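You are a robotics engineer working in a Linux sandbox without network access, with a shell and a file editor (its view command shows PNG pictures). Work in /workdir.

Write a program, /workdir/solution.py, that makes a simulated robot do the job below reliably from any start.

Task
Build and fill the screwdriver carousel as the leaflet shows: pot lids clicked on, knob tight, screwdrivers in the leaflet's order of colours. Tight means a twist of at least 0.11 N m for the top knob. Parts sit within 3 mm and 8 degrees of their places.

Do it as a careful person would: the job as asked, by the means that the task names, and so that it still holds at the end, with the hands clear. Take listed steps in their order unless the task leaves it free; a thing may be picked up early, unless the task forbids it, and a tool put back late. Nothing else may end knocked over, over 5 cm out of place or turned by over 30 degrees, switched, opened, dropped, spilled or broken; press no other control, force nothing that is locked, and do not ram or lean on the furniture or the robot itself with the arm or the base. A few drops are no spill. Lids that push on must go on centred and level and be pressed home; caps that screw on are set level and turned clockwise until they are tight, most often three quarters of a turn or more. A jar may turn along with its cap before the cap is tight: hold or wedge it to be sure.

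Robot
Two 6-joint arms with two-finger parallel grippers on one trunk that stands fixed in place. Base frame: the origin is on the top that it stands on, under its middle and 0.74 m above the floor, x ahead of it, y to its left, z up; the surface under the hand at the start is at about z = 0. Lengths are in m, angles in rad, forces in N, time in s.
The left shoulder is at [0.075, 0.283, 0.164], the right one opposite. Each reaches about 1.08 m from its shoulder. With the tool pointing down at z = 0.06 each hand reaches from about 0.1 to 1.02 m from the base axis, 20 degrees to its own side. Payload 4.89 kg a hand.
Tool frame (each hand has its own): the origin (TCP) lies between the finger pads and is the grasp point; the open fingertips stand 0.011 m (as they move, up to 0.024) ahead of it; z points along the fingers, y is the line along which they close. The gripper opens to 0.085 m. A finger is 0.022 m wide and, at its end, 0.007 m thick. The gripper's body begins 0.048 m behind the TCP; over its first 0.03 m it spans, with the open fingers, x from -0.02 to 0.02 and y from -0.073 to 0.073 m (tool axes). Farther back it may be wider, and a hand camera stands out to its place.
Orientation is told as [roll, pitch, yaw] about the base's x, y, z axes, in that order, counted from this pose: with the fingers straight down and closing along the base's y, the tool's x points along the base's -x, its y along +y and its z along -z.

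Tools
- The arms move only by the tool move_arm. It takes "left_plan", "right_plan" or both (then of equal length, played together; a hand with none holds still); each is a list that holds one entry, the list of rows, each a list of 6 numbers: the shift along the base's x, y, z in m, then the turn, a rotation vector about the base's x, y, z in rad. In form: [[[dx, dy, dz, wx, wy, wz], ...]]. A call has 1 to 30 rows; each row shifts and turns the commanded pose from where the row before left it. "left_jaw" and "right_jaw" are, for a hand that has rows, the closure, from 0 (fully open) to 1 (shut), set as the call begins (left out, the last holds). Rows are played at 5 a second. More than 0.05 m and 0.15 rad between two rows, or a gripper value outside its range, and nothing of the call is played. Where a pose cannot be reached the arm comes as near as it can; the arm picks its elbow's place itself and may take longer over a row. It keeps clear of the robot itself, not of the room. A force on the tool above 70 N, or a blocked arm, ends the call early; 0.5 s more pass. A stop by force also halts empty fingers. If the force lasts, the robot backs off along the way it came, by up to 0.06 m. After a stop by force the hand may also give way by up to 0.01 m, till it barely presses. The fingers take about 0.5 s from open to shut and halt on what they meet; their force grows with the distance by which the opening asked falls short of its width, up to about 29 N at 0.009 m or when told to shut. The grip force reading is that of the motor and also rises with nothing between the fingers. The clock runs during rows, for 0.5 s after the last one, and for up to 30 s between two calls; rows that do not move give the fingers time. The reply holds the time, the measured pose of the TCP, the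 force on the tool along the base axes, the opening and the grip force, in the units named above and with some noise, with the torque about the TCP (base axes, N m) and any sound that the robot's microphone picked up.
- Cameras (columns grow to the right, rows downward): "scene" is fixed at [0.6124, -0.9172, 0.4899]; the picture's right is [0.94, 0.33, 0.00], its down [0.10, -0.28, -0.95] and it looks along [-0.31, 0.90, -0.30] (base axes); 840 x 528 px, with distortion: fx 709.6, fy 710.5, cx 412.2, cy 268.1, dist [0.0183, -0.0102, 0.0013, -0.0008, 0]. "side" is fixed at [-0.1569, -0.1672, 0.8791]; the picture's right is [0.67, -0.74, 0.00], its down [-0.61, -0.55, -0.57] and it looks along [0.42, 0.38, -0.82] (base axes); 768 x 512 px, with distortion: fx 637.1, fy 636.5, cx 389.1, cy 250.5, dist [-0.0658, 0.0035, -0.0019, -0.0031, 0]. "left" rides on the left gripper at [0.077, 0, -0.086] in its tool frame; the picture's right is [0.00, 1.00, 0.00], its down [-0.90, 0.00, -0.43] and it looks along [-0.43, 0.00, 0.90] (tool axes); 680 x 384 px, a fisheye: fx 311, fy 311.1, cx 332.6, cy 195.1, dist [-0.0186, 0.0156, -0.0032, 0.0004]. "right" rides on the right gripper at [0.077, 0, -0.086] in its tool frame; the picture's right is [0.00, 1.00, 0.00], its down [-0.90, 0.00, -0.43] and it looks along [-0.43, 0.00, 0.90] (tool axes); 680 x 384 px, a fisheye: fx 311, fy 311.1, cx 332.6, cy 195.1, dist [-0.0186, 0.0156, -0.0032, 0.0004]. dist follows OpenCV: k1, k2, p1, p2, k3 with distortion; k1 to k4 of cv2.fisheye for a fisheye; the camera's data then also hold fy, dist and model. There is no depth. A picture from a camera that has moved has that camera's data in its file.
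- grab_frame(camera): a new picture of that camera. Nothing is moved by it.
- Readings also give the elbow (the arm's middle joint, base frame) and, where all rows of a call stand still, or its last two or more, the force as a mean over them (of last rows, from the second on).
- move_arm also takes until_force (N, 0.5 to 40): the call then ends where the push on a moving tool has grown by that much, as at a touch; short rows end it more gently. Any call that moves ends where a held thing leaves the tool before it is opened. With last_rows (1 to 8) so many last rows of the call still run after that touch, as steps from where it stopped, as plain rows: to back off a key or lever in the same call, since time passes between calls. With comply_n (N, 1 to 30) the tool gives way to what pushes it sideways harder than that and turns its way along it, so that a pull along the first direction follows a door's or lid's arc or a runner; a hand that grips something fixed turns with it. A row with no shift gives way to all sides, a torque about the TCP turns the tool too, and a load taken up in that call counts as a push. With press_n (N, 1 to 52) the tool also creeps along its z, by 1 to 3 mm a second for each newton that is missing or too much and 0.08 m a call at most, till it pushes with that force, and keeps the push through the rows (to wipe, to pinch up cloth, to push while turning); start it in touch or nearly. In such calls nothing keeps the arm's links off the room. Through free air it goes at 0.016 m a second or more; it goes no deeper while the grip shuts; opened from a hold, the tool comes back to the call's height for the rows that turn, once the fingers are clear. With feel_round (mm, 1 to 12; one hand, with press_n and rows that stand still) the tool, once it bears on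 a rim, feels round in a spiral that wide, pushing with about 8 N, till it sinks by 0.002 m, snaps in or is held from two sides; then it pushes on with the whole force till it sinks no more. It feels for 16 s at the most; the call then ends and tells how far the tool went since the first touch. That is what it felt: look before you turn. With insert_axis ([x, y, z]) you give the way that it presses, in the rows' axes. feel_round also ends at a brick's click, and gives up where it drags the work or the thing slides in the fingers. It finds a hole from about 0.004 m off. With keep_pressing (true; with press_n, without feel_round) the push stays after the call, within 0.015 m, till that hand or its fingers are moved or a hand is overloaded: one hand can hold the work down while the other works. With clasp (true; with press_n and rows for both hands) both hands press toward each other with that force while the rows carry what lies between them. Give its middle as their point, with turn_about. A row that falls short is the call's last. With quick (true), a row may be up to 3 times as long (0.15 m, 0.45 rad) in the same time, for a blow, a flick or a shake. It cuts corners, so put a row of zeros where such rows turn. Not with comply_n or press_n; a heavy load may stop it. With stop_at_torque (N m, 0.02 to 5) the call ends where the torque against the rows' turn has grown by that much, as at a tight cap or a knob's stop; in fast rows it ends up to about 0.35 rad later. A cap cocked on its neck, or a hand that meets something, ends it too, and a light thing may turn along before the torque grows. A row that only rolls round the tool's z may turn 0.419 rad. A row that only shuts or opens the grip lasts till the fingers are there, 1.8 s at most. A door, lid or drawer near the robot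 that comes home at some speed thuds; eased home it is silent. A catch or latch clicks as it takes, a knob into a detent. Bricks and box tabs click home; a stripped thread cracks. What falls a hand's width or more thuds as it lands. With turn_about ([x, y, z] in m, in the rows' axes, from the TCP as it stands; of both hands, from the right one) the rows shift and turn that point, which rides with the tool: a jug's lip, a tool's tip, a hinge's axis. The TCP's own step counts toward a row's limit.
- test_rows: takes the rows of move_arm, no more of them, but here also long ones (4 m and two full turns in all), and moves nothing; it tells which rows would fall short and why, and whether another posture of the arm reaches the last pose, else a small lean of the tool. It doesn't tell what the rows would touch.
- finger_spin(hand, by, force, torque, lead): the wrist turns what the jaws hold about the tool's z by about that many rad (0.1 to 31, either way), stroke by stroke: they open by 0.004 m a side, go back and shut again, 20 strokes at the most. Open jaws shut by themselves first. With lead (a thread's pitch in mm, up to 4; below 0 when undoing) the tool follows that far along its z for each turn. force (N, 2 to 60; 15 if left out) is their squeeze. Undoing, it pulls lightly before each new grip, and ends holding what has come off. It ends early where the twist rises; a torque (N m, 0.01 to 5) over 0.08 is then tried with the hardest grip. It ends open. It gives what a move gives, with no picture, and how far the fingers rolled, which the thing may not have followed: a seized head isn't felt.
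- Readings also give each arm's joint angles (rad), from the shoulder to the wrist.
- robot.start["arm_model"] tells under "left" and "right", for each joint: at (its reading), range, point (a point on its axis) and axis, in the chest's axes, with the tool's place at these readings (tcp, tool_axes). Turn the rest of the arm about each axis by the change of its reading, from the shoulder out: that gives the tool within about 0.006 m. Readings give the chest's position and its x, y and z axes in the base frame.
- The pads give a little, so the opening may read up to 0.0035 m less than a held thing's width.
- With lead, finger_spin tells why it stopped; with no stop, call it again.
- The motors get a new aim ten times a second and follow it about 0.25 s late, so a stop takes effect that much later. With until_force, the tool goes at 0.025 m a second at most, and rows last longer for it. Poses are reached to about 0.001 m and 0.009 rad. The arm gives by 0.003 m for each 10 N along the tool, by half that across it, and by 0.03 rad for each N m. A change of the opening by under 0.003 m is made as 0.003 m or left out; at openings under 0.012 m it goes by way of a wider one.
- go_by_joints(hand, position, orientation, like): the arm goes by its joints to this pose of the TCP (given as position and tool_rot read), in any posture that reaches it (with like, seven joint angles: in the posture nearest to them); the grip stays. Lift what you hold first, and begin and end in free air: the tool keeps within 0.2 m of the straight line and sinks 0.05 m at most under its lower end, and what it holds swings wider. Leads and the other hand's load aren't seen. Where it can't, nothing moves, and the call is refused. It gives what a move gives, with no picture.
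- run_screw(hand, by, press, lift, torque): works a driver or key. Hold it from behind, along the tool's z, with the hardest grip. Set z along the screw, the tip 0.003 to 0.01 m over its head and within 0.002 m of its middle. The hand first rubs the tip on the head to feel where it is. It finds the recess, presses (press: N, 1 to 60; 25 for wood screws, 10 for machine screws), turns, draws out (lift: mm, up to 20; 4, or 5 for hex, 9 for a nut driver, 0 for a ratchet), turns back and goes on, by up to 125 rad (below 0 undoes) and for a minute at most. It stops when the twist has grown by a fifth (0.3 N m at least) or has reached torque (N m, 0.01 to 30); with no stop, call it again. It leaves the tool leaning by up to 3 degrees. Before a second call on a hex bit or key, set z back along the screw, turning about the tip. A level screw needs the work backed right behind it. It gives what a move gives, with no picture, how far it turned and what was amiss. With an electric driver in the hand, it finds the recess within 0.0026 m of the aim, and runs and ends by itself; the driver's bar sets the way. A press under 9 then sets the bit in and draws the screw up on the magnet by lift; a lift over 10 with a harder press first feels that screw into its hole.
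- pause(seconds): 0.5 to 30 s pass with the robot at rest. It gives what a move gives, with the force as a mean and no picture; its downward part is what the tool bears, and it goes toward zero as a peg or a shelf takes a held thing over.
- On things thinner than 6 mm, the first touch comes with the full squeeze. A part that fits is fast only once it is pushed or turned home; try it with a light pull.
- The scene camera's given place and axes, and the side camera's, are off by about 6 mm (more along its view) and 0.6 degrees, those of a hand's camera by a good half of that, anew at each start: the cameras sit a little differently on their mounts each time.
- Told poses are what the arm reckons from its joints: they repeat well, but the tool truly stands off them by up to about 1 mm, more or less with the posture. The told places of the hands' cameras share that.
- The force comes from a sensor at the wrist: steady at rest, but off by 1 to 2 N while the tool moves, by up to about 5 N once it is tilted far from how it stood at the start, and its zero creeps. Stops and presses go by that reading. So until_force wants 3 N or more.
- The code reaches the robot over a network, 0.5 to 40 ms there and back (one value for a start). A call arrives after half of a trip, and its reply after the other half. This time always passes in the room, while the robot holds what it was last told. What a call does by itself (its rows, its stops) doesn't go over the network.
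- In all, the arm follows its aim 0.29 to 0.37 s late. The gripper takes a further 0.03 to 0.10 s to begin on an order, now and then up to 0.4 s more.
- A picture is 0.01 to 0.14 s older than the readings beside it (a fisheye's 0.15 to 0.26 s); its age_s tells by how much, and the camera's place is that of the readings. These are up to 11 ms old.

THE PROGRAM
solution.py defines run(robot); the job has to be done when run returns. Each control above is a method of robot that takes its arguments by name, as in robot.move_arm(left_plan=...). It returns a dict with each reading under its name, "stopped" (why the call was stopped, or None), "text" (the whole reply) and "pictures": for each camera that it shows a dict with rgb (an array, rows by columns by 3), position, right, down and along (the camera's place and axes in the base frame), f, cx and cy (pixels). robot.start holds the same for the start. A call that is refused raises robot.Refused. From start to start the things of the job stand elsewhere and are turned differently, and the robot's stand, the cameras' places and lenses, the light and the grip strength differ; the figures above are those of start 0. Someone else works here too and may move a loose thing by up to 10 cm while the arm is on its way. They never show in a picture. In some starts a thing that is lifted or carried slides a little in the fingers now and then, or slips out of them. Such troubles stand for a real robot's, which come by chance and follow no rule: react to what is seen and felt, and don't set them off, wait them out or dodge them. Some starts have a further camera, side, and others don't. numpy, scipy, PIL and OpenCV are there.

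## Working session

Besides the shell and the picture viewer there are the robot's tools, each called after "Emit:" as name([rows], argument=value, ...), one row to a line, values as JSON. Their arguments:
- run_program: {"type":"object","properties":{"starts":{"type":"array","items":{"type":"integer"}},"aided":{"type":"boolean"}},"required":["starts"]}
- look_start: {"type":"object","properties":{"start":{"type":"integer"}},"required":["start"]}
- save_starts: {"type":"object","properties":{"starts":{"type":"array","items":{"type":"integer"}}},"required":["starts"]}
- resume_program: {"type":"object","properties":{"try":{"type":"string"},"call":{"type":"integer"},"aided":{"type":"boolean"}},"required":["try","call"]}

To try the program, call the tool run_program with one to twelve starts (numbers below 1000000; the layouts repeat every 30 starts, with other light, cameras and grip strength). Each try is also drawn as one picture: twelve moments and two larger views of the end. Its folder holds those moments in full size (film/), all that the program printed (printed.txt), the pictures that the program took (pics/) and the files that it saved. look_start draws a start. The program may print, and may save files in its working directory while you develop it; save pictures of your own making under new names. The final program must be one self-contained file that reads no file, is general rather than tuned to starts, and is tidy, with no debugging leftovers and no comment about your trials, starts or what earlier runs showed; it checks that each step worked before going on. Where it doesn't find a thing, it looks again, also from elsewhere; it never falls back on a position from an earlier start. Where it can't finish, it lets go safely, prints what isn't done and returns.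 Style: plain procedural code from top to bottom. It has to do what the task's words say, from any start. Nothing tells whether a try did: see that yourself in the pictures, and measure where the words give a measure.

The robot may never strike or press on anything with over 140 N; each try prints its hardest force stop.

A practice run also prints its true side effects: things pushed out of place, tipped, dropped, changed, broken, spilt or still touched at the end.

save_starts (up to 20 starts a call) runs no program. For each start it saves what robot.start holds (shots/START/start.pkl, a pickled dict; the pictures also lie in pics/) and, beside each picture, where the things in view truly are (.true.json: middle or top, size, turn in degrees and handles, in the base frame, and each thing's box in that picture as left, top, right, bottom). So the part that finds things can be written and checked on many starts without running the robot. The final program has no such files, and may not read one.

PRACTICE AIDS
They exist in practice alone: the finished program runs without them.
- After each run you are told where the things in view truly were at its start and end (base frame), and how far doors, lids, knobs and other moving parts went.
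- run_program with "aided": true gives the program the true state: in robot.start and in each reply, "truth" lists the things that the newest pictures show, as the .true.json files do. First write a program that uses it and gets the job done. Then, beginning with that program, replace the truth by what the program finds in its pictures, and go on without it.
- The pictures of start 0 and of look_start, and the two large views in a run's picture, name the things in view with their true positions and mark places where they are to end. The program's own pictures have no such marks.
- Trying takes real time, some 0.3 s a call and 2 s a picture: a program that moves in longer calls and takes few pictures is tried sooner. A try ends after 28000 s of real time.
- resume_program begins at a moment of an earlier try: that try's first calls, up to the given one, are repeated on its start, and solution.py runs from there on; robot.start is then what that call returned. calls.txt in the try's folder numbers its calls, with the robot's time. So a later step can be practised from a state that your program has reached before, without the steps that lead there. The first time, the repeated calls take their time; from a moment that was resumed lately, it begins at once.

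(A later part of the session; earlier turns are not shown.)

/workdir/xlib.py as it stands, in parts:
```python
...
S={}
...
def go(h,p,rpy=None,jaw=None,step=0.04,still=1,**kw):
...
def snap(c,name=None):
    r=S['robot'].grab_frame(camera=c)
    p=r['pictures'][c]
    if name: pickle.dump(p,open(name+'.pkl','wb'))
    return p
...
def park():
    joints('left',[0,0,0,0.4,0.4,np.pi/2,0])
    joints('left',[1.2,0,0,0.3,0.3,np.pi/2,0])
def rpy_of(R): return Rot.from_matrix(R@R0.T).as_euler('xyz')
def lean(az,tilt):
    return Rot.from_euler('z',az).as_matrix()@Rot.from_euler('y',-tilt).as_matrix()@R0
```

```bash
cd /workdir; cut -c1-700 $(ls -d runs/*|tail -1)/printed.txt | head -56
```

```text
[0.002, 0.0, 0.0, 0.4, 0.403, 1.571, 0.0] ['t: 6.7']
 t 6.7 left [0.313, 0.2859, 0.7081] [0.0, -0.002, 0.0] F [0.3, 0.3, -0.2] T [-0.03, 0.06, 0.01] w 0.0852 0.1 None []
[1.21, 0.005, 0.0, 0.291, 0.297, 1.578, 0.012] ['t: 11.4']
 t 11.4 left [0.0126, 0.1706, 0.7218] [0.007, 0.0, -1.197] F [0.3, -0.2, 0.3] T [0.03, 0.06, 0.0] w 0.0852 0.0 None []
out t 12.3 [-0.3  0.5 -0.1] [0. 0. 0.] None
back t 13.1 [ 0.4 -0.1  0.2] [0. 0. 0.] None
out t 14.0 [-0.3  0.4 -0.1] [0. 0. 0.] None
back t 14.9 [ 0.4 -0.1 -0.2] [0. 0. 0.] None
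out t 15.8 [-0.4  0.3 -0.2] [0. 0. 0.] None
back t 16.6 [ 0.3 -0.1 -0.1] [0. 0. 0.] None
out t 17.5 [-0.1  0.2 -0.4] [0. 0. 0.] None
back t 18.4 [ 0.3 -0.1 -0.4] [0. 0. 0.] None
wig t 19.6 [ 0.1 -0.1 -0.4] [0. 0. 0.] None
wig t 20.9 [-0.2  0.1  0.4] [0. 0. 0.] None
wig t 22.2 [-0.1  0.   0.2] [0. 0. 0.] None
wig t 23.4 [ 0.1  0.3 -0.2] [0. 0. 0.] None
wigz+0.1x t 24.7 [-0.1  0.3  0. ] [0. 0. 0.] None
wigz+0.1x t 26.0 [-0.2  0.2 -0.2] [0. 0. 0.] None
wigz+0.1x t 27.3 [-0.3  0.3  0.1] [0. 0. 0.] None
wigz+0.1x t 28.5 [-0.4  0.2  0.3] [0. 0. 0.] None
wigz+0.1x t 29.8 [-0.6  0.2 -0.3] [0. 0. 0.] None
wigz+0.1x t 31.1 [-0.6  0.2  0. ] [0. 0. 0.] None
wigz+0.1x t 32.4 [-0.5 -0.1  0.3] [0. 0. 0.] None
wigz+0.1x t 33.6 [-0.1 -0.3 -0.1] [0. 0. 0.] None
wigz+0.1x t 34.9 [-0.2 -0.3  0.2] [0. 0. 0.] None
wigz+0.1x t 36.2 [ 0.2  0.3 -0.4] [0. 0. 0.] None
down t 37.8 [-0.1  0.4  0.1] [0. 0. 0.] None
down t 39.5 [ 0.   0.4 -0.1] [0. 0. 0.] None
down t 41.2 [ 0.   0.2 -0.5] [0. 0. 0.] None
down t 42.9 [0.  0.2 0. ] [0. 0. 0.] None
down t 44.5 [0.1 0.3 0.3] [0. 0. 0.] None
down t 46.2 [-0.1  0.  -0.1] [0. 0. 0.] None
down t 47.9 [0.  0.3 0.1] [0. 0. 0.] None
down t 49.5 [ 0.   0.1 -0.2] [0. 0. 0.] None
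up-uf t 51.2 [ 0.   0.1 -0.3] [0. 0. 0.] None
up-uf t 52.9 [0.2 0.3 0.3] [0. 0. 0.] None
up-uf t 54.5 [ 0.1  0.3 -0.3] [0. 0. 0.] None
up-uf t 56.2 [0.1 0.2 0. ] [0. 0. 0.] None
up-uf t 57.9 [0.  0.2 0. ] [0. 0. 0.] None
up-uf t 59.6 [ 0.1  0.2 -0.3] [0. 0. 0.] None
up-uf t 61.2 [0.2 0.2 0. ] [0. 0. 0.] None
up-uf t 62.9 [0.  0.6 0.1] [0. 0. 0.] None
creep t 63.8 [-0.2  0.6  0. ] [0. 0. 0.] None
creep t 64.6 [-0.4  0.6  0. ] [0. 0. 0.] None
creep t 65.5 [-0.6  0.6  0. ] [0. 0. 0.] None
creep t 66.4 [ 0.3 -0.2  0.1] [0. 0. 0.] None
creep t 67.2 [ 0.1 -0.2  0.2] [0. 0. 0.] None
creep t 68.1 [-0.1 -0.2  0.2] [0. 0. 0.] None
creep t 69.0 [-0.3 -0.2  0.2] [0. 0. 0.] None
creep t 69.9 [-0.5 -0.2  0.2] [0. 0. 0.] None
comply t 70.7 [-0.5 -0.5  0.1] [0. 0. 0.] None
comply t 71.6 [-0.7 -0.2  0. ] [0. 0. 0.] None
comply t 72.5 [0.  0.6 0.3] [0. 0. 0.] None
comply t 73.3 [-0.1  0.6  0.1] [0. 0. 0.] None
{'stopped': None, 'text': 'right hand would fall short: row 1, 2 (row 1: joint 3 at its end (1 is at the shoulder); short by 0.139 m and 0.0 rad; no clear posture reaches the last pose from here)', 'right hand would fall short': 'row 1, 2 (row 1: joint 3 at its end (1 is at the shoulder); short by 0.139 m and 0.0 rad; no clear posture reaches the last pose from here)', 'pictures': {}}
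{'stopped': None, 'text': 't: 74.4\nleft_position: [0.0128, 0.1705, 0.7217]\nleft_tool_rot: [0.005, 0.0, -1.197]\nleft_contact_force: [0.3, -0.2, 0.3]\nleft_mean force: [0.26, -0.09, 0.38]\nleft_wrist_torque: [0.04, 0.05, 0.01]\nleft_width: 0.0852\nleft_grip_force: 0.0\nleft_joint angles: [1.208, 0.005, 0.0, 0.291, 0.295, 1.576, 0.01]\nleft_elbow: [0.0541, 0.4151, 0.5891]\nright_position: [0.4737, 0.056, 0.2836]\nright_tool_rot: [-0.001, 0.0, 0.0]\nright_contact_force: [0.4, 0.2, -0.1]\nright_mean force: [0.21, 0.05, -0.26]\nright_wrist_torque: [-0.02, 0.07, 0.0]\nright_width: 0.0852\nright_grip_force: 0.1\nright_joint angles: [0.641, 0.302, 0.0, 1.381, 1.684, 1.571, 0.642]\nright_elbow: [0.
```

```bash
cd /workdir; cat xlib.py > solution.py; cat >> solution.py <<'E'
def run(robot):
    S['robot']=robot; S['r']=robot.start
    park()
    P=[]
    for x,y,az,tilt in [(0.44,-0.06,90,-8),(0.42,0.10,90,-8),(0.40,0.26,90,0),(0.30,0.36,90,8),(0.20,0.26,90,0),(0.18,0.10,90,-8),(0.20,-0.06,90,-8),(0.22,0.05,180,0),(0.38,0.12,0,0)]:
        go('right',[x,y,0.27],rpy_of(lean(np.radians(az),np.radians(tilt))) if az!=180 else [0,0,3.1],still=2)
        P.append(snap('right'))
        print([l for l in S['r']['text'].split('\n') if ': [' not in l and 'width' not in l and 'grip_f' not in l])
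    pickle.dump(P,open('survey.pkl','wb'))
E
```

```text
(no output)
```

Emit:
run_program(starts=[0,1,2,3,4,5,6,7,8,9,10,11])

```text
start 0: the program ran to its end; ended at 36 s after 20 calls; force stops 0; side effects: none; picture: runs/006_start0/film.png
truly, at the start (base frame, m): carousel foot middle [0.284, 0.112, 0.066], turned -91.0 degrees; thrust bearing middle [0.257, 0.428, 0.005], turned -68.0 degrees; lower turntable middle [0.45, 0.08, 0.013], turned -98.0 degrees; screw pot middle [0.204, 0.001, 0.012], turned -152.0 degrees; screw pot middle [0.124, 0.148, 0.012], turned 164.0 degrees; screw pot middle [0.338, -0.02, 0.012], turned 102.0 degrees; column middle [0.395, 0.209, 0.025], turned -65.0 degrees; holder disc middle [0.416, 0.356, 0.01], turned 137.0 degrees; red screwdriver middle [0.236, 0.311, 0.06], turned -94.0 degrees; orange screwdriver middle [0.189, 0.272, 0.06], turned -94.0 degrees; yellow screwdriver middle [0.229, 0.227, 0.06], turned -94.0 degrees; green screwdriver middle [0.195, 0.356, 0.06], turned -94.0 degrees; teal screwdriver middle [0.239, 0.352, 0.06], turned -94.0 degrees; blue screwdriver middle [0.192, 0.314, 0.06], turned -94.0 degrees; purple screwdriver middle [0.232, 0.269, 0.06], turned -94.0 degrees; pink screwdriver middle [0.185, 0.23, 0.06], turned -94.0 degrees
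truly, at the end (base frame, m): carousel foot middle [0.284, 0.112, 0.066], turned -91.0 degrees; thrust bearing middle [0.257, 0.428, 0.005], turned -68.0 degrees; lower turntable middle [0.45, 0.08, 0.013], turned -98.0 degrees; screw pot middle [0.204, 0.001, 0.012], turned -152.0 degrees; screw pot middle [0.124, 0.148, 0.012], turned 164.0 degrees; screw pot middle [0.338, -0.02, 0.012], turned 102.0 degrees; column middle [0.395, 0.209, 0.025], turned -65.0 degrees; holder disc middle [0.416, 0.356, 0.01], turned 137.0 degrees; red screwdriver middle [0.236, 0.311, 0.06], turned -94.0 degrees; orange screwdriver middle [0.189, 0.272, 0.06], turned -94.0 degrees; yellow screwdriver middle [0.229, 0.227, 0.06], turned -94.0 degrees; green screwdriver middle [0.195, 0.356, 0.06], turned -94.0 degrees; teal screwdriver middle [0.239, 0.352, 0.06], turned -94.0 degrees; blue screwdriver middle [0.192, 0.314, 0.06], turned -94.0 degrees; purple screwdriver middle [0.232, 0.269, 0.06], turned -94.0 degrees; pink screwdriver middle [0.185, 0.23, 0.06], turned -94.0 degrees
[0.002, -0.003, 0.0, 0.408, 0.405, 1.573, 0.0] ['t: 6.3']
 t 6.3 left [0.3125, 0.286, 0.7071] [0.002, 0.001, 0.0] F [-0.1, 0.0, -1.1] T [0.01, -0.01, 0.0] w 0.0851 0.1 None []
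[1.199, 0.003, 0.0, 0.291, 0.295, 1.569, 0.002] ['t: 11.0']
 t 11.0 left [0.0128, 0.1701, 0.7218] [-0.002, 0.0, -1.197] F [0.3, 0.3, -0.6] T [-0.02, 0.03, 0.0] w 0.0851 0.0 None []
go [ 0.44 -0.06  0.27] t 14.4 right [0.4398, -0.0603, 0.2701] [-0.001, 0.138, 1.565] F [-0.2, -0.4, 0.3] T [0.06, -0.02, 0.01] w 0.0851 0.1 None []
['t: 14.4']
go [0.42 0.1  0.27] t 16.5 right [0.4199, 0.1004, 0.2701] [-0.002, 0.141, 1.574] F [0.3, -0.1, 0.4] T [0.01, 0.02, 0.0] w 0.0851 0.0 None []
['t: 16.5']
go [0.4  0.26 0.27] t 18.6 right [0.3996, 0.2598, 0.2696] [0.002, 0.002, 1.572] F [0.4, -0.3, 0.1] T [0.03, 0.04, 0.0] w 0.0851 0.1 None []
['t: 18.6']
go [0.3  0.36 0.27] t 20.6 right [0.3003, 0.3602, 0.2699] [0.001, -0.141, 1.572] F [-0.1, -0.1, 0.2] T [0.0, -0.01, 0.0] w 0.0851 0.1 None []
['t: 20.6']
go [0.2  0.26 0.27] t 22.4 right [0.1997, 0.2596, 0.2701] [-0.004, -0.001, 1.571] F [0.0, -0.2, 0.3] T [0.02, 0.01, 0.01] w 0.0851 0.0 None []
['t: 22.4']
go [0.18 0.1  0.27] t 24.6 right [0.1804, 0.1004, 0.2704] [0.0, 0.136, 1.571] F [0.3, -0.1, 0.4] T [0.02, 0.05, 0.0] w 0.0851 0.1 None []
['t: 24.6']
go [ 0.2  -0.06  0.27] t 26.7 right [0.1995, -0.0599, 0.269] [-0.002, 0.141, 1.571] F [0.3, 0.1, 0.1] T [-0.01, 0.05, 0.0] w 0.0851 0.1 None []
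['t: 26.7']
go [0.22 0.05 0.27] t 30.0 right [0.2211, 0.0496, 0.2707] [0.002, -0.002, 3.1] F [-0.3, -0.3, 0.1] T [0.03, -0.06, 0.01] w 0.0851 0.0 None []
['t: 30.0']
go [0.38 0.12 0.27] t 35.7 right [0.3789, 0.1212, 0.2706] [0.003, 0.002, 0.0] F [-0.3, 0.1, 0.2] T [-0.03, -0.05, 0.01] w 0.0851 0.0 None []
['t: 35.7']

start 1: the program ran to its end; ended at 36 s after 20 calls; force stops 0; side effects: none; picture: runs/006_start1/film.png
truly, at the start (base frame, m): carousel foot middle [0.286, 0.101, 0.066], turned -91.0 degrees; thrust bearing middle [0.367, 0.23, 0.005], turned 111.0 degrees; lower turntable middle [0.454, 0.075, 0.013], turned -87.0 degrees; screw pot middle [0.212, -0.026, 0.012], turned 174.0 degrees; screw pot middle [0.507, -0.046, 0.012], turned 22.0 degrees; screw pot middle [0.157, -0.033, 0.012], turned 151.0 degrees; column middle [0.332, -0.018, 0.025], turned 109.0 degrees; holder disc middle [0.462, 0.405, 0.01], turned 176.0 degrees; red screwdriver middle [0.282, 0.311, 0.06], turned -92.0 degrees; orange screwdriver middle [0.236, 0.271, 0.06], turned -92.0 degrees; yellow screwdriver middle [0.278, 0.227, 0.06], turned -92.0 degrees; green screwdriver middle [0.239, 0.355, 0.06], turned -92.0 degrees; teal screwdriver middle [0.283, 0.353, 0.06], turned -92.0 degrees; blue screwdriver middle [0.238, 0.313, 0.06], turned -92.0 degrees; purple screwdriver middle [0.28, 0.269, 0.06], turned -92.0 degrees; pink screwdriver middle [0.234, 0.229, 0.06], turned -92.0 degrees
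truly, at the end (base frame, m): carousel foot middle [0.286, 0.101, 0.066], turned -91.0 degrees; thrust bearing middle [0.367, 0.23, 0.005], turned 111.0 degrees; lower turntable middle [0.454, 0.075, 0.013], turned -87.0 degrees; screw pot middle [0.212, -0.026, 0.012], turned 174.0 degrees; screw pot middle [0.507, -0.046, 0.012], turned 22.0 degrees; screw pot middle [0.157, -0.033, 0.012], turned 151.0 degrees; column middle [0.332, -0.018, 0.025], turned 109.0 degrees; holder disc middle [0.462, 0.405, 0.01], turned 176.0 degrees; red screwdriver middle [0.282, 0.311, 0.06], turned -92.0 degrees; orange screwdriver middle [0.236, 0.271, 0.06], turned -92.0 degrees; yellow screwdriver middle [0.278, 0.227, 0.06], turned -92.0 degrees; green screwdriver middle [0.239, 0.355, 0.06], turned -92.0 degrees; teal screwdriver middle [0.283, 0.353, 0.06], turned -92.0 degrees; blue screwdriver middle [0.238, 0.313, 0.06], turned -92.0 degrees; purple screwdriver middle [0.28, 0.269, 0.06], turned -92.0 degrees; pink screwdriver middle [0.234, 0.229, 0.06], turned -92.0 degrees
[0.002, 0.0, 0.0, 0.401, 0.403, 1.571, 0.002] ['t: 6.7']
 t 6.7 left [0.313, 0.2858, 0.708] [0.0, -0.002, 0.0] F [0.0, 0.1, -0.6] T [-0.01, 0.02, 0.02] w 0.0852 0.1 None []
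[1.204, 0.009, 0.0, 0.284, 0.29, 1.573, 0.005] ['t: 11.4']
 t 11.4 left [0.0128, 0.1707, 0.7218] [0.001, 0.004, -1.199] F [0.2, -0.2, 0.0] T [0.02, 0.04, 0.0] w 0.0852 0.0 None []
go [ 0.44 -0.06  0.27] t 14.9 right [0.4397, -0.0596, 0.2707] [-0.002, 0.14, 1.574] F [0.3, 1.1, -0.7] T [-0.15, 0.06, -0.01] w 0.0852 0.1 None []
['t: 14.9']
go [0.42 0.1  0.27] t 17.0 right [0.4203, 0.1, 0.2699] [0.005, 0.14, 1.566] F [0.1, 0.4, -0.2] T [-0.02, 0.01, 0.0] w 0.0852 0.2 None []
['t: 17.0']
go [0.4  0.26 0.27] t 19.1 right [0.3998, 0.2599, 0.2698] [0.0, 0.005, 1.578] F [0.6, 0.1, -0.3] T [0.02, 0.08, 0.0] w 0.0852 0.0 None []
['t: 19.1']
go [0.3  0.36 0.27] t 20.9 right [0.3003, 0.3602, 0.27] [-0.004, -0.145, 1.571] F [0.5, 0.1, -0.2] T [0.01, 0.05, -0.01] w 0.0852 0.1 None []
['t: 20.9']
go [0.2  0.26 0.27] t 22.8 right [0.2001, 0.2595, 0.2703] [0.003, -0.002, 1.569] F [0.5, 0.4, -0.3] T [-0.03, 0.08, -0.01] w 0.0852 0.1 None []
['t: 22.8']
go [0.18 0.1  0.27] t 24.9 right [0.1803, 0.0996, 0.2698] [-0.002, 0.139, 1.569] F [-0.2, 0.9, -0.3] T [-0.12, 0.02, 0.01] w 0.0852 0.1 None []
['t: 24.9']
go [ 0.2  -0.06  0.27] t 27.0 right [0.1992, -0.0595, 0.2697] [0.0, 0.139, 1.569] F [0.0, 0.8, -0.3] T [-0.09, 0.04, -0.01] w 0.0852 0.1 None []
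['t: 27.0']
go [0.22 0.05 0.27] t 30.3 right [0.2202, 0.0506, 0.2694] [0.0, 0.003, 3.1] F [-0.2, -0.1, 0.0] T [0.03, -0.02, 0.0] w 0.0852 0.1 None []
['t: 30.3']
go [0.38 0.12 0.27] t 36.0 right [0.379, 0.1198, 0.2697] [-0.002, 0.003, 0.0] F [-0.5, 0.1, -0.4] T [-0.01, -0.05, -0.01] w 0.0852 0.0 None []
['t: 36.0']

start 2: the program ran to its end; ended at 37 s after 21 calls; force stops 0; side effects: none; picture: runs/006_start2/film.png
truly, at the start (base frame, m): carousel foot middle [0.28, 0.115, 0.066], turned -90.0 degrees; thrust bearing middle [0.474, 0.291, 0.005], turned -73.0 degrees; lower turntable middle [0.443, 0.06, 0.013], turned -90.0 degrees; screw pot middle [0.157, 0.177, 0.012], turned 134.0 degrees; screw pot middle [0.221, -0.045, 0.012], turned 110.0 degrees; screw pot middle [0.328, -0.01, 0.012], turned 4.0 degrees; column middle [0.38, 0.18, 0.025], turned -172.0 degrees; holder disc middle [0.389, 0.398, 0.01], turned 0.0 degrees; red screwdriver middle [0.25, 0.327, 0.06], turned -116.0 degrees; orange screwdriver middle [0.192, 0.308, 0.06], turned -116.0 degrees; yellow screwdriver middle [0.213, 0.251, 0.06], turned -116.0 degrees; green screwdriver middle [0.229, 0.384, 0.06], turned -116.0 degrees; teal screwdriver middle [0.269, 0.364, 0.06], turned -116.0 degrees; blue screwdriver middle [0.211, 0.346, 0.06], turned -116.0 degrees; purple screwdriver middle [0.232, 0.289, 0.06], turned -116.0 degrees; pink screwdriver middle [0.174, 0.271, 0.06], turned -116.0 degrees
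truly, at the end (base frame, m): carousel foot middle [0.28, 0.115, 0.066], turned -90.0 degrees; thrust bearing middle [0.474, 0.291, 0.005], turned -73.0 degrees; lower turntable middle [0.443, 0.06, 0.013], turned -90.0 degrees; screw pot middle [0.157, 0.177, 0.012], turned 134.0 degrees; screw pot middle [0.221, -0.045, 0.012], turned 110.0 degrees; screw pot middle [0.328, -0.01, 0.012], turned 4.0 degrees; column middle [0.38, 0.18, 0.025], turned -172.0 degrees; holder disc middle [0.389, 0.398, 0.01], turned 0.0 degrees; red screwdriver middle [0.25, 0.327, 0.06], turned -116.0 degrees; orange screwdriver middle [0.192, 0.308, 0.06], turned -116.0 degrees; yellow screwdriver middle [0.213, 0.251, 0.06], turned -116.0 degrees; green screwdriver middle [0.229, 0.384, 0.06], turned -116.0 degrees; teal screwdriver middle [0.269, 0.364, 0.06], turned -116.0 degrees; blue screwdriver middle [0.211, 0.346, 0.06], turned -116.0 degrees; purple screwdriver middle [0.232, 0.289, 0.06], turned -116.0 degrees; pink screwdriver middle [0.174, 0.271, 0.06], turned -116.0 degrees
[-0.01, -0.059, 0.0, 0.522, 0.463, 1.573, -0.01] ['t: 6.7']
[0.003, -0.002, 0.0, 0.405, 0.403, 1.573, 0.003] ['t: 7.8']
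 t 7.8 left [0.3128, 0.2855, 0.7076] [0.002, 0.0, 0.0] F [-0.3, 0.7, -0.1] T [-0.11, -0.04, -0.01] w 0.0852 0.0 None []
[1.201, -0.002, 0.0, 0.3, 0.3, 1.573, 0.002] ['t: 12.4']
 t 12.4 left [0.0137, 0.1707, 0.7216] [0.002, -0.002, -1.199] F [0.1, -0.1, 0.5] T [0.03, 0.02, 0.01] w 0.0852 0.0 None []
go [ 0.44 -0.06  0.27] t 15.9 right [0.4399, -0.0594, 0.2703] [0.003, 0.14, 1.569] F [-0.4, 0.0, -0.2] T [0.01, -0.05, 0.03] w 0.0852 0.1 None []
['t: 15.9']
go [0.42 0.1  0.27] t 18.0 right [0.4197, 0.1003, 0.2702] [0.0, 0.136, 1.578] F [-0.1, -0.5, -0.4] T [0.06, -0.02, -0.01] w 0.0852 0.0 None []
['t: 18.0']
go [0.4  0.26 0.27] t 20.1 right [0.4, 0.2595, 0.2697] [-0.005, 0.003, 1.569] F [-0.3, -0.1, 0.0] T [0.02, -0.03, 0.0] w 0.0852 0.0 None []
['t: 20.1']
go [0.3  0.36 0.27] t 22.0 right [0.3003, 0.36, 0.2699] [0.002, -0.14, 1.567] F [0.1, -0.6, -0.2] T [0.1, 0.02, 0.0] w 0.0852 0.0 None []
['t: 22.0']
go [0.2  0.26 0.27] t 23.9 right [0.1998, 0.2601, 0.2702] [0.002, 0.0, 1.571] F [0.0, -0.1, -0.1] T [0.04, 0.01, 0.0] w 0.0852 0.0 None []
['t: 23.9']
go [0.18 0.1  0.27] t 26.0 right [0.1801, 0.1002, 0.2698] [0.0, 0.14, 1.571] F [-0.2, 0.1, -0.3] T [-0.03, -0.03, 0.02] w 0.0852 0.1 None []
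['t: 26.0']
go [ 0.2  -0.06  0.27] t 28.1 right [0.1999, -0.0595, 0.2699] [0.002, 0.14, 1.569] F [-0.2, -0.1, -0.3] T [0.01, -0.02, 0.01] w 0.0852 0.0 None []
['t: 28.1']
go [0.22 0.05 0.27] t 31.4 right [0.2196, 0.0504, 0.2704] [-0.005, 0.004, 3.103] F [-0.6, -0.3, -0.4] T [0.05, -0.08, 0.02] w 0.0852 0.0 None []
['t: 31.4']
go [0.38 0.12 0.27] t 37.1 right [0.3809, 0.1195, 0.2705] [0.005, -0.002, -0.002] F [-0.4, -0.2, -0.1] T [0.05, -0.06, 0.0] w 0.0852 0.1 None []
['t: 37.1']

start 3: the program ran to its end; ended at 37 s after 20 calls; force stops 0; side effects: none; picture: runs/006_start3/film.png
truly, at the start (base frame, m): carousel foot middle [0.272, 0.12, 0.066], turned -88.0 degrees; thrust bearing middle [0.251, -0.039, 0.005], turned -1.0 degrees; lower turntable middle [0.448, 0.076, 0.013], turned -3.0 degrees; screw pot middle [0.156, -0.07, 0.012], turned 125.0 degrees; screw pot middle [0.321, 0.234, 0.012], turned -175.0 degrees; screw pot middle [0.314, -0.016, 0.012], turned -33.0 degrees; column middle [0.511, -0.03, 0.025], turned 29.0 degrees; holder disc middle [0.352, 0.342, 0.01], turned 177.0 degrees; red screwdriver middle [0.242, 0.309, 0.06], turned -90.0 degrees; orange screwdriver middle [0.198, 0.267, 0.06], turned -90.0 degrees; yellow screwdriver middle [0.241, 0.225, 0.06], turned -90.0 degrees; green screwdriver middle [0.198, 0.351, 0.06], turned -90.0 degrees; teal screwdriver middle [0.242, 0.351, 0.06], turned -90.0 degrees; blue screwdriver middle [0.198, 0.309, 0.06], turned -90.0 degrees; purple screwdriver middle [0.242, 0.267, 0.06], turned -90.0 degrees; pink screwdriver middle [0.197, 0.225, 0.06], turned -90.0 degrees
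truly, at the end (base frame, m): carousel foot middle [0.272, 0.12, 0.066], turned -88.0 degrees; thrust bearing middle [0.251, -0.039, 0.005], turned -1.0 degrees; lower turntable middle [0.448, 0.076, 0.013], turned -3.0 degrees; screw pot middle [0.156, -0.07, 0.012], turned 125.0 degrees; screw pot middle [0.321, 0.234, 0.012], turned -175.0 degrees; screw pot middle [0.314, -0.016, 0.012], turned -33.0 degrees; column middle [0.511, -0.03, 0.025], turned 29.0 degrees; holder disc middle [0.352, 0.342, 0.01], turned 177.0 degrees; red screwdriver middle [0.242, 0.309, 0.06], turned -90.0 degrees; orange screwdriver middle [0.198, 0.267, 0.06], turned -90.0 degrees; yellow screwdriver middle [0.241, 0.225, 0.06], turned -90.0 degrees; green screwdriver middle [0.198, 0.351, 0.06], turned -90.0 degrees; teal screwdriver middle [0.242, 0.351, 0.06], turned -90.0 degrees; blue screwdriver middle [0.198, 0.309, 0.06], turned -90.0 degrees; purple screwdriver middle [0.242, 0.267, 0.06], turned -90.0 degrees; pink screwdriver middle [0.197, 0.225, 0.06], turned -90.0 degrees
[0.002, 0.002, 0.0, 0.398, 0.4, 1.571, 0.0] ['t: 6.8']
 t 6.8 left [0.3131, 0.2859, 0.7082] [0.0, 0.0, -0.002] F [-0.4, -0.1, -0.5] T [0.02, -0.05, -0.02] w 0.0852 0.0 None []
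[1.201, 0.002, 0.0, 0.297, 0.295, 1.569, 0.0] ['t: 11.5']
 t 11.5 left [0.0127, 0.1712, 0.7212] [-0.001, 0.004, -1.201] F [0.1, -0.1, -0.2] T [0.01, 0.02, -0.02] w 0.0852 0.0 None []
go [ 0.44 -0.06  0.27] t 15.0 right [0.4398, -0.06, 0.2694] [0.003, 0.136, 1.573] F [0.0, -0.3, -0.1] T [0.04, 0.01, 0.0] w 0.0852 0.1 None []
['t: 15.0']
go [0.42 0.1  0.27] t 17.1 right [0.4197, 0.1, 0.2698] [0.002, 0.14, 1.573] F [0.0, -0.9, -0.1] T [0.11, -0.01, -0.01] w 0.0852 0.1 None []
['t: 17.1']
go [0.4  0.26 0.27] t 19.2 right [0.4008, 0.2602, 0.27] [-0.003, 0.002, 1.571] F [0.3, 0.5, 0.1] T [-0.08, 0.02, 0.0] w 0.0852 0.0 None []
['t: 19.2']
go [0.3  0.36 0.27] t 21.2 right [0.2993, 0.3599, 0.2701] [0.0, -0.14, 1.569] F [0.0, 0.3, 0.5] T [-0.06, -0.02, 0.02] w 0.0852 0.0 None []
['t: 21.2']
go [0.2  0.26 0.27] t 23.1 right [0.2006, 0.2601, 0.27] [-0.002, 0.004, 1.567] F [0.3, 0.1, 0.2] T [-0.01, 0.04, 0.0] w 0.0852 0.0 None []
['t: 23.1']
go [0.18 0.1  0.27] t 25.2 right [0.1796, 0.0999, 0.2702] [0.003, 0.136, 1.578] F [0.4, 0.2, -0.1] T [-0.03, 0.06, -0.02] w 0.0852 0.0 None []
['t: 25.2']
go [ 0.2  -0.06  0.27] t 27.4 right [0.2006, -0.0599, 0.2702] [0.0, 0.142, 1.568] F [-0.3, -0.1, 0.3] T [0.01, -0.04, -0.01] w 0.0852 0.1 None []
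['t: 27.4']
go [0.22 0.05 0.27] t 30.7 right [0.2202, 0.0498, 0.2698] [0.004, -0.003, 3.096] F [0.0, -0.2, 0.7] T [0.03, -0.02, 0.0] w 0.0852 0.0 None []
['t: 30.7']
go [0.38 0.12 0.27] t 36.5 right [0.3791, 0.1204, 0.2701] [-0.005, 0.002, 0.004] F [0.1, 0.0, 0.4] T [-0.04, 0.0, -0.01] w 0.0852 0.0 None []
['t: 36.5']

start 4: the program ran to its end; ended at 35 s after 20 calls; force stops 0; side effects: none; picture: runs/006_start4/film.png
truly, at the start (base frame, m): carousel foot middle [0.221, 0.009, 0.066], turned 2.0 degrees; thrust bearing middle [0.3, 0.314, 0.005], turned -117.0 degrees; lower turntable middle [0.43, 0.092, 0.013], turned -88.0 degrees; screw pot middle [0.384, 0.2, 0.012], turned 145.0 degrees; screw pot middle [0.149, 0.191, 0.012], turned -136.0 degrees; screw pot middle [0.294, 0.167, 0.012], turned -76.0 degrees; column middle [0.224, 0.138, 0.025], turned 0.0 degrees; holder disc middle [0.428, 0.367, 0.01], turned -8.0 degrees; red screwdriver middle [0.219, 0.326, 0.06], turned -110.0 degrees; orange screwdriver middle [0.163, 0.302, 0.06], turned -110.0 degrees; yellow screwdriver middle [0.191, 0.247, 0.06], turned -110.0 degrees; green screwdriver middle [0.192, 0.381, 0.06], turned -110.0 degrees; teal screwdriver middle [0.233, 0.366, 0.06], turned -110.0 degrees; blue screwdriver middle [0.178, 0.341, 0.06], turned -110.0 degrees; purple screwdriver middle [0.205, 0.287, 0.06], turned -110.0 degrees; pink screwdriver middle [0.149, 0.262, 0.06], turned -110.0 degrees
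truly, at the end (base frame, m): carousel foot middle [0.221, 0.009, 0.066], turned 2.0 degrees; thrust bearing middle [0.3, 0.314, 0.005], turned -117.0 degrees; lower turntable middle [0.43, 0.092, 0.013], turned -88.0 degrees; screw pot middle [0.384, 0.2, 0.012], turned 145.0 degrees; screw pot middle [0.149, 0.191, 0.012], turned -136.0 degrees; screw pot middle [0.294, 0.167, 0.012], turned -76.0 degrees; column middle [0.224, 0.138, 0.025], turned 0.0 degrees; holder disc middle [0.428, 0.367, 0.01], turned -8.0 degrees; red screwdriver middle [0.219, 0.326, 0.06], turned -110.0 degrees; orange screwdriver middle [0.163, 0.302, 0.06], turned -110.0 degrees; yellow screwdriver middle [0.191, 0.247, 0.06], turned -110.0 degrees; green screwdriver middle [0.192, 0.381, 0.06], turned -110.0 degrees; teal screwdriver middle [0.233, 0.366, 0.06], turned -110.0 degrees; blue screwdriver middle [0.178, 0.341, 0.06], turned -110.0 degrees; purple screwdriver middle [0.205, 0.287, 0.06], turned -110.0 degrees; pink screwdriver middle [0.149, 0.262, 0.06], turned -110.0 degrees
[0.0, -0.002, 0.0, 0.401, 0.401, 1.571, 0.0] ['t: 5.3']
 t 5.3 left [0.3124, 0.2862, 0.7082] [0.0, -0.002, -0.001] F [0.2, -0.4, -0.2] T [0.06, 0.04, -0.01] w 0.0853 0.1 None []
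[1.201, -0.003, 0.0, 0.309, 0.304, 1.573, 0.002] ['t: 10.0']
 t 10.0 left [0.0139, 0.1704, 0.7207] [0.002, 0.002, -1.199] F [0.4, -0.2, 0.0] T [0.03, 0.07, -0.01] w 0.0853 0.0 None []
go [ 0.44 -0.06  0.27] t 13.5 right [0.4397, -0.06, 0.2699] [-0.002, 0.136, 1.574] F [0.3, 0.1, 0.2] T [-0.01, 0.05, -0.03] w 0.0853 0.1 None []
['t: 13.5']
go [0.42 0.1  0.27] t 15.6 right [0.4199, 0.1002, 0.2697] [0.005, 0.141, 1.569] F [-0.3, -0.6, 0.1] T [0.06, -0.04, 0.0] w 0.0853 0.1 None []
['t: 15.6']
go [0.4  0.26 0.27] t 17.7 right [0.3997, 0.2605, 0.27] [-0.004, 0.007, 1.567] F [-0.3, -0.1, 0.1] T [0.0, -0.04, 0.0] w 0.0853 0.1 None []
['t: 17.7']
go [0.3  0.36 0.27] t 19.6 right [0.3002, 0.3595, 0.2706] [0.002, -0.148, 1.571] F [0.0, 0.4, 0.2] T [-0.06, 0.0, 0.01] w 0.0853 0.0 None []
['t: 19.6']
go [0.2  0.26 0.27] t 21.5 right [0.2004, 0.26, 0.2698] [-0.003, 0.005, 1.571] F [0.0, 0.0, 0.1] T [-0.02, 0.02, 0.02] w 0.0853 0.1 None []
['t: 21.5']
go [0.18 0.1  0.27] t 23.6 right [0.1798, 0.1003, 0.2701] [0.0, 0.135, 1.571] F [0.1, -0.1, 0.3] T [0.0, 0.04, -0.03] w 0.0853 0.0 None []
['t: 23.6']
go [ 0.2  -0.06  0.27] t 25.7 right [0.1995, -0.0602, 0.27] [-0.002, 0.139, 1.571] F [-0.3, -0.1, 0.1] T [-0.02, -0.03, -0.01] w 0.0853 0.0 None []
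['t: 25.7']
go [0.22 0.05 0.27] t 29.0 right [0.2205, 0.0493, 0.2705] [0.007, 0.005, 3.101] F [-0.2, -0.4, 0.4] T [0.05, -0.02, 0.01] w 0.0853 0.1 None []
['t: 29.0']
go [0.38 0.12 0.27] t 34.7 right [0.3798, 0.1205, 0.2701] [-0.003, 0.0, 0.0] F [-0.4, 0.1, 0.4] T [-0.06, -0.06, 0.02] w 0.0853 0.1 None []
['t: 34.7']

start 5: the program ran to its end; ended at 36 s after 20 calls; force stops 0; side effects: none; picture: runs/006_start5/film.png
truly, at the start (base frame, m): carousel foot middle [0.28, 0.111, 0.066], turned -84.0 degrees; thrust bearing middle [0.306, 0.421, 0.005], turned -22.0 degrees; lower turntable middle [0.45, 0.096, 0.013], turned -89.0 degrees; screw pot middle [0.127, 0.119, 0.012], turned 102.0 degrees; screw pot middle [0.206, -0.031, 0.012], turned 151.0 degrees; screw pot middle [0.38, -0.045, 0.012], turned -76.0 degrees; column middle [0.457, -0.003, 0.025], turned -106.0 degrees; holder disc middle [0.437, 0.277, 0.01], turned 105.0 degrees; red screwdriver middle [0.276, 0.317, 0.06], turned -80.0 degrees; orange screwdriver middle [0.24, 0.268, 0.06], turned -80.0 degrees; yellow screwdriver middle [0.291, 0.234, 0.06], turned -80.0 degrees; green screwdriver middle [0.226, 0.35, 0.06], turned -80.0 degrees; teal screwdriver middle [0.269, 0.358, 0.06], turned -80.0 degrees; blue screwdriver middle [0.233, 0.309, 0.06], turned -80.0 degrees; purple screwdriver middle [0.283, 0.275, 0.06], turned -80.0 degrees; pink screwdriver middle [0.247, 0.226, 0.06], turned -80.0 degrees
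truly, at the end (base frame, m): carousel foot middle [0.28, 0.111, 0.066], turned -84.0 degrees; thrust bearing middle [0.306, 0.421, 0.005], turned -22.0 degrees; lower turntable middle [0.45, 0.096, 0.013], turned -89.0 degrees; screw pot middle [0.127, 0.119, 0.012], turned 102.0 degrees; screw pot middle [0.206, -0.031, 0.012], turned 151.0 degrees; screw pot middle [0.38, -0.045, 0.012], turned -76.0 degrees; column middle [0.457, -0.003, 0.025], turned -106.0 degrees; holder disc middle [0.437, 0.277, 0.01], turned 105.0 degrees; red screwdriver middle [0.276, 0.317, 0.06], turned -80.0 degrees; orange screwdriver middle [0.24, 0.268, 0.06], turned -80.0 degrees; yellow screwdriver middle [0.291, 0.234, 0.06], turned -80.0 degrees; green screwdriver middle [0.226, 0.35, 0.06], turned -80.0 degrees; teal screwdriver middle [0.269, 0.358, 0.06], turned -80.0 degrees; blue screwdriver middle [0.233, 0.309, 0.06], turned -80.0 degrees; purple screwdriver middle [0.283, 0.275, 0.06], turned -80.0 degrees; pink screwdriver middle [0.247, 0.226, 0.06], turned -80.0 degrees
[0.003, -0.007, 0.0, 0.412, 0.408, 1.573, 0.003] ['t: 6.3']
 t 6.3 left [0.3125, 0.2855, 0.7071] [0.002, -0.002, 0.0] F [0.3, 0.3, -0.3] T [-0.02, 0.05, -0.01] w 0.0852 0.1 None []
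[1.203, 0.014, 0.0, 0.276, 0.284, 1.573, 0.002] ['t: 11.0']
 t 11.0 left [0.0134, 0.1702, 0.7222] [0.002, 0.005, -1.199] F [0.9, 0.3, 0.0] T [-0.01, 0.14, 0.0] w 0.0852 0.1 None []
go [ 0.44 -0.06  0.27] t 14.5 right [0.4406, -0.0597, 0.2701] [0.002, 0.138, 1.573] F [0.1, 0.6, -1.1] T [-0.12, 0.03, 0.01] w 0.0852 0.0 None []
['t: 14.5']
go [0.42 0.1  0.27] t 16.5 right [0.419, 0.0994, 0.2692] [0.0, 0.14, 1.571] F [0.1, 0.4, -0.1] T [-0.08, -0.01, 0.02] w 0.0852 0.1 None []
['t: 16.5']
go [0.4  0.26 0.27] t 18.6 right [0.4004, 0.2601, 0.2708] [-0.004, 0.002, 1.569] F [0.3, -0.3, 0.1] T [0.03, 0.03, 0.02] w 0.0852 0.0 None []
['t: 18.6']
go [0.3  0.36 0.27] t 20.5 right [0.2997, 0.3605, 0.2697] [0.005, -0.139, 1.567] F [0.6, -0.5, 0.0] T [0.1, 0.08, 0.01] w 0.0852 0.0 None []
['t: 20.5']
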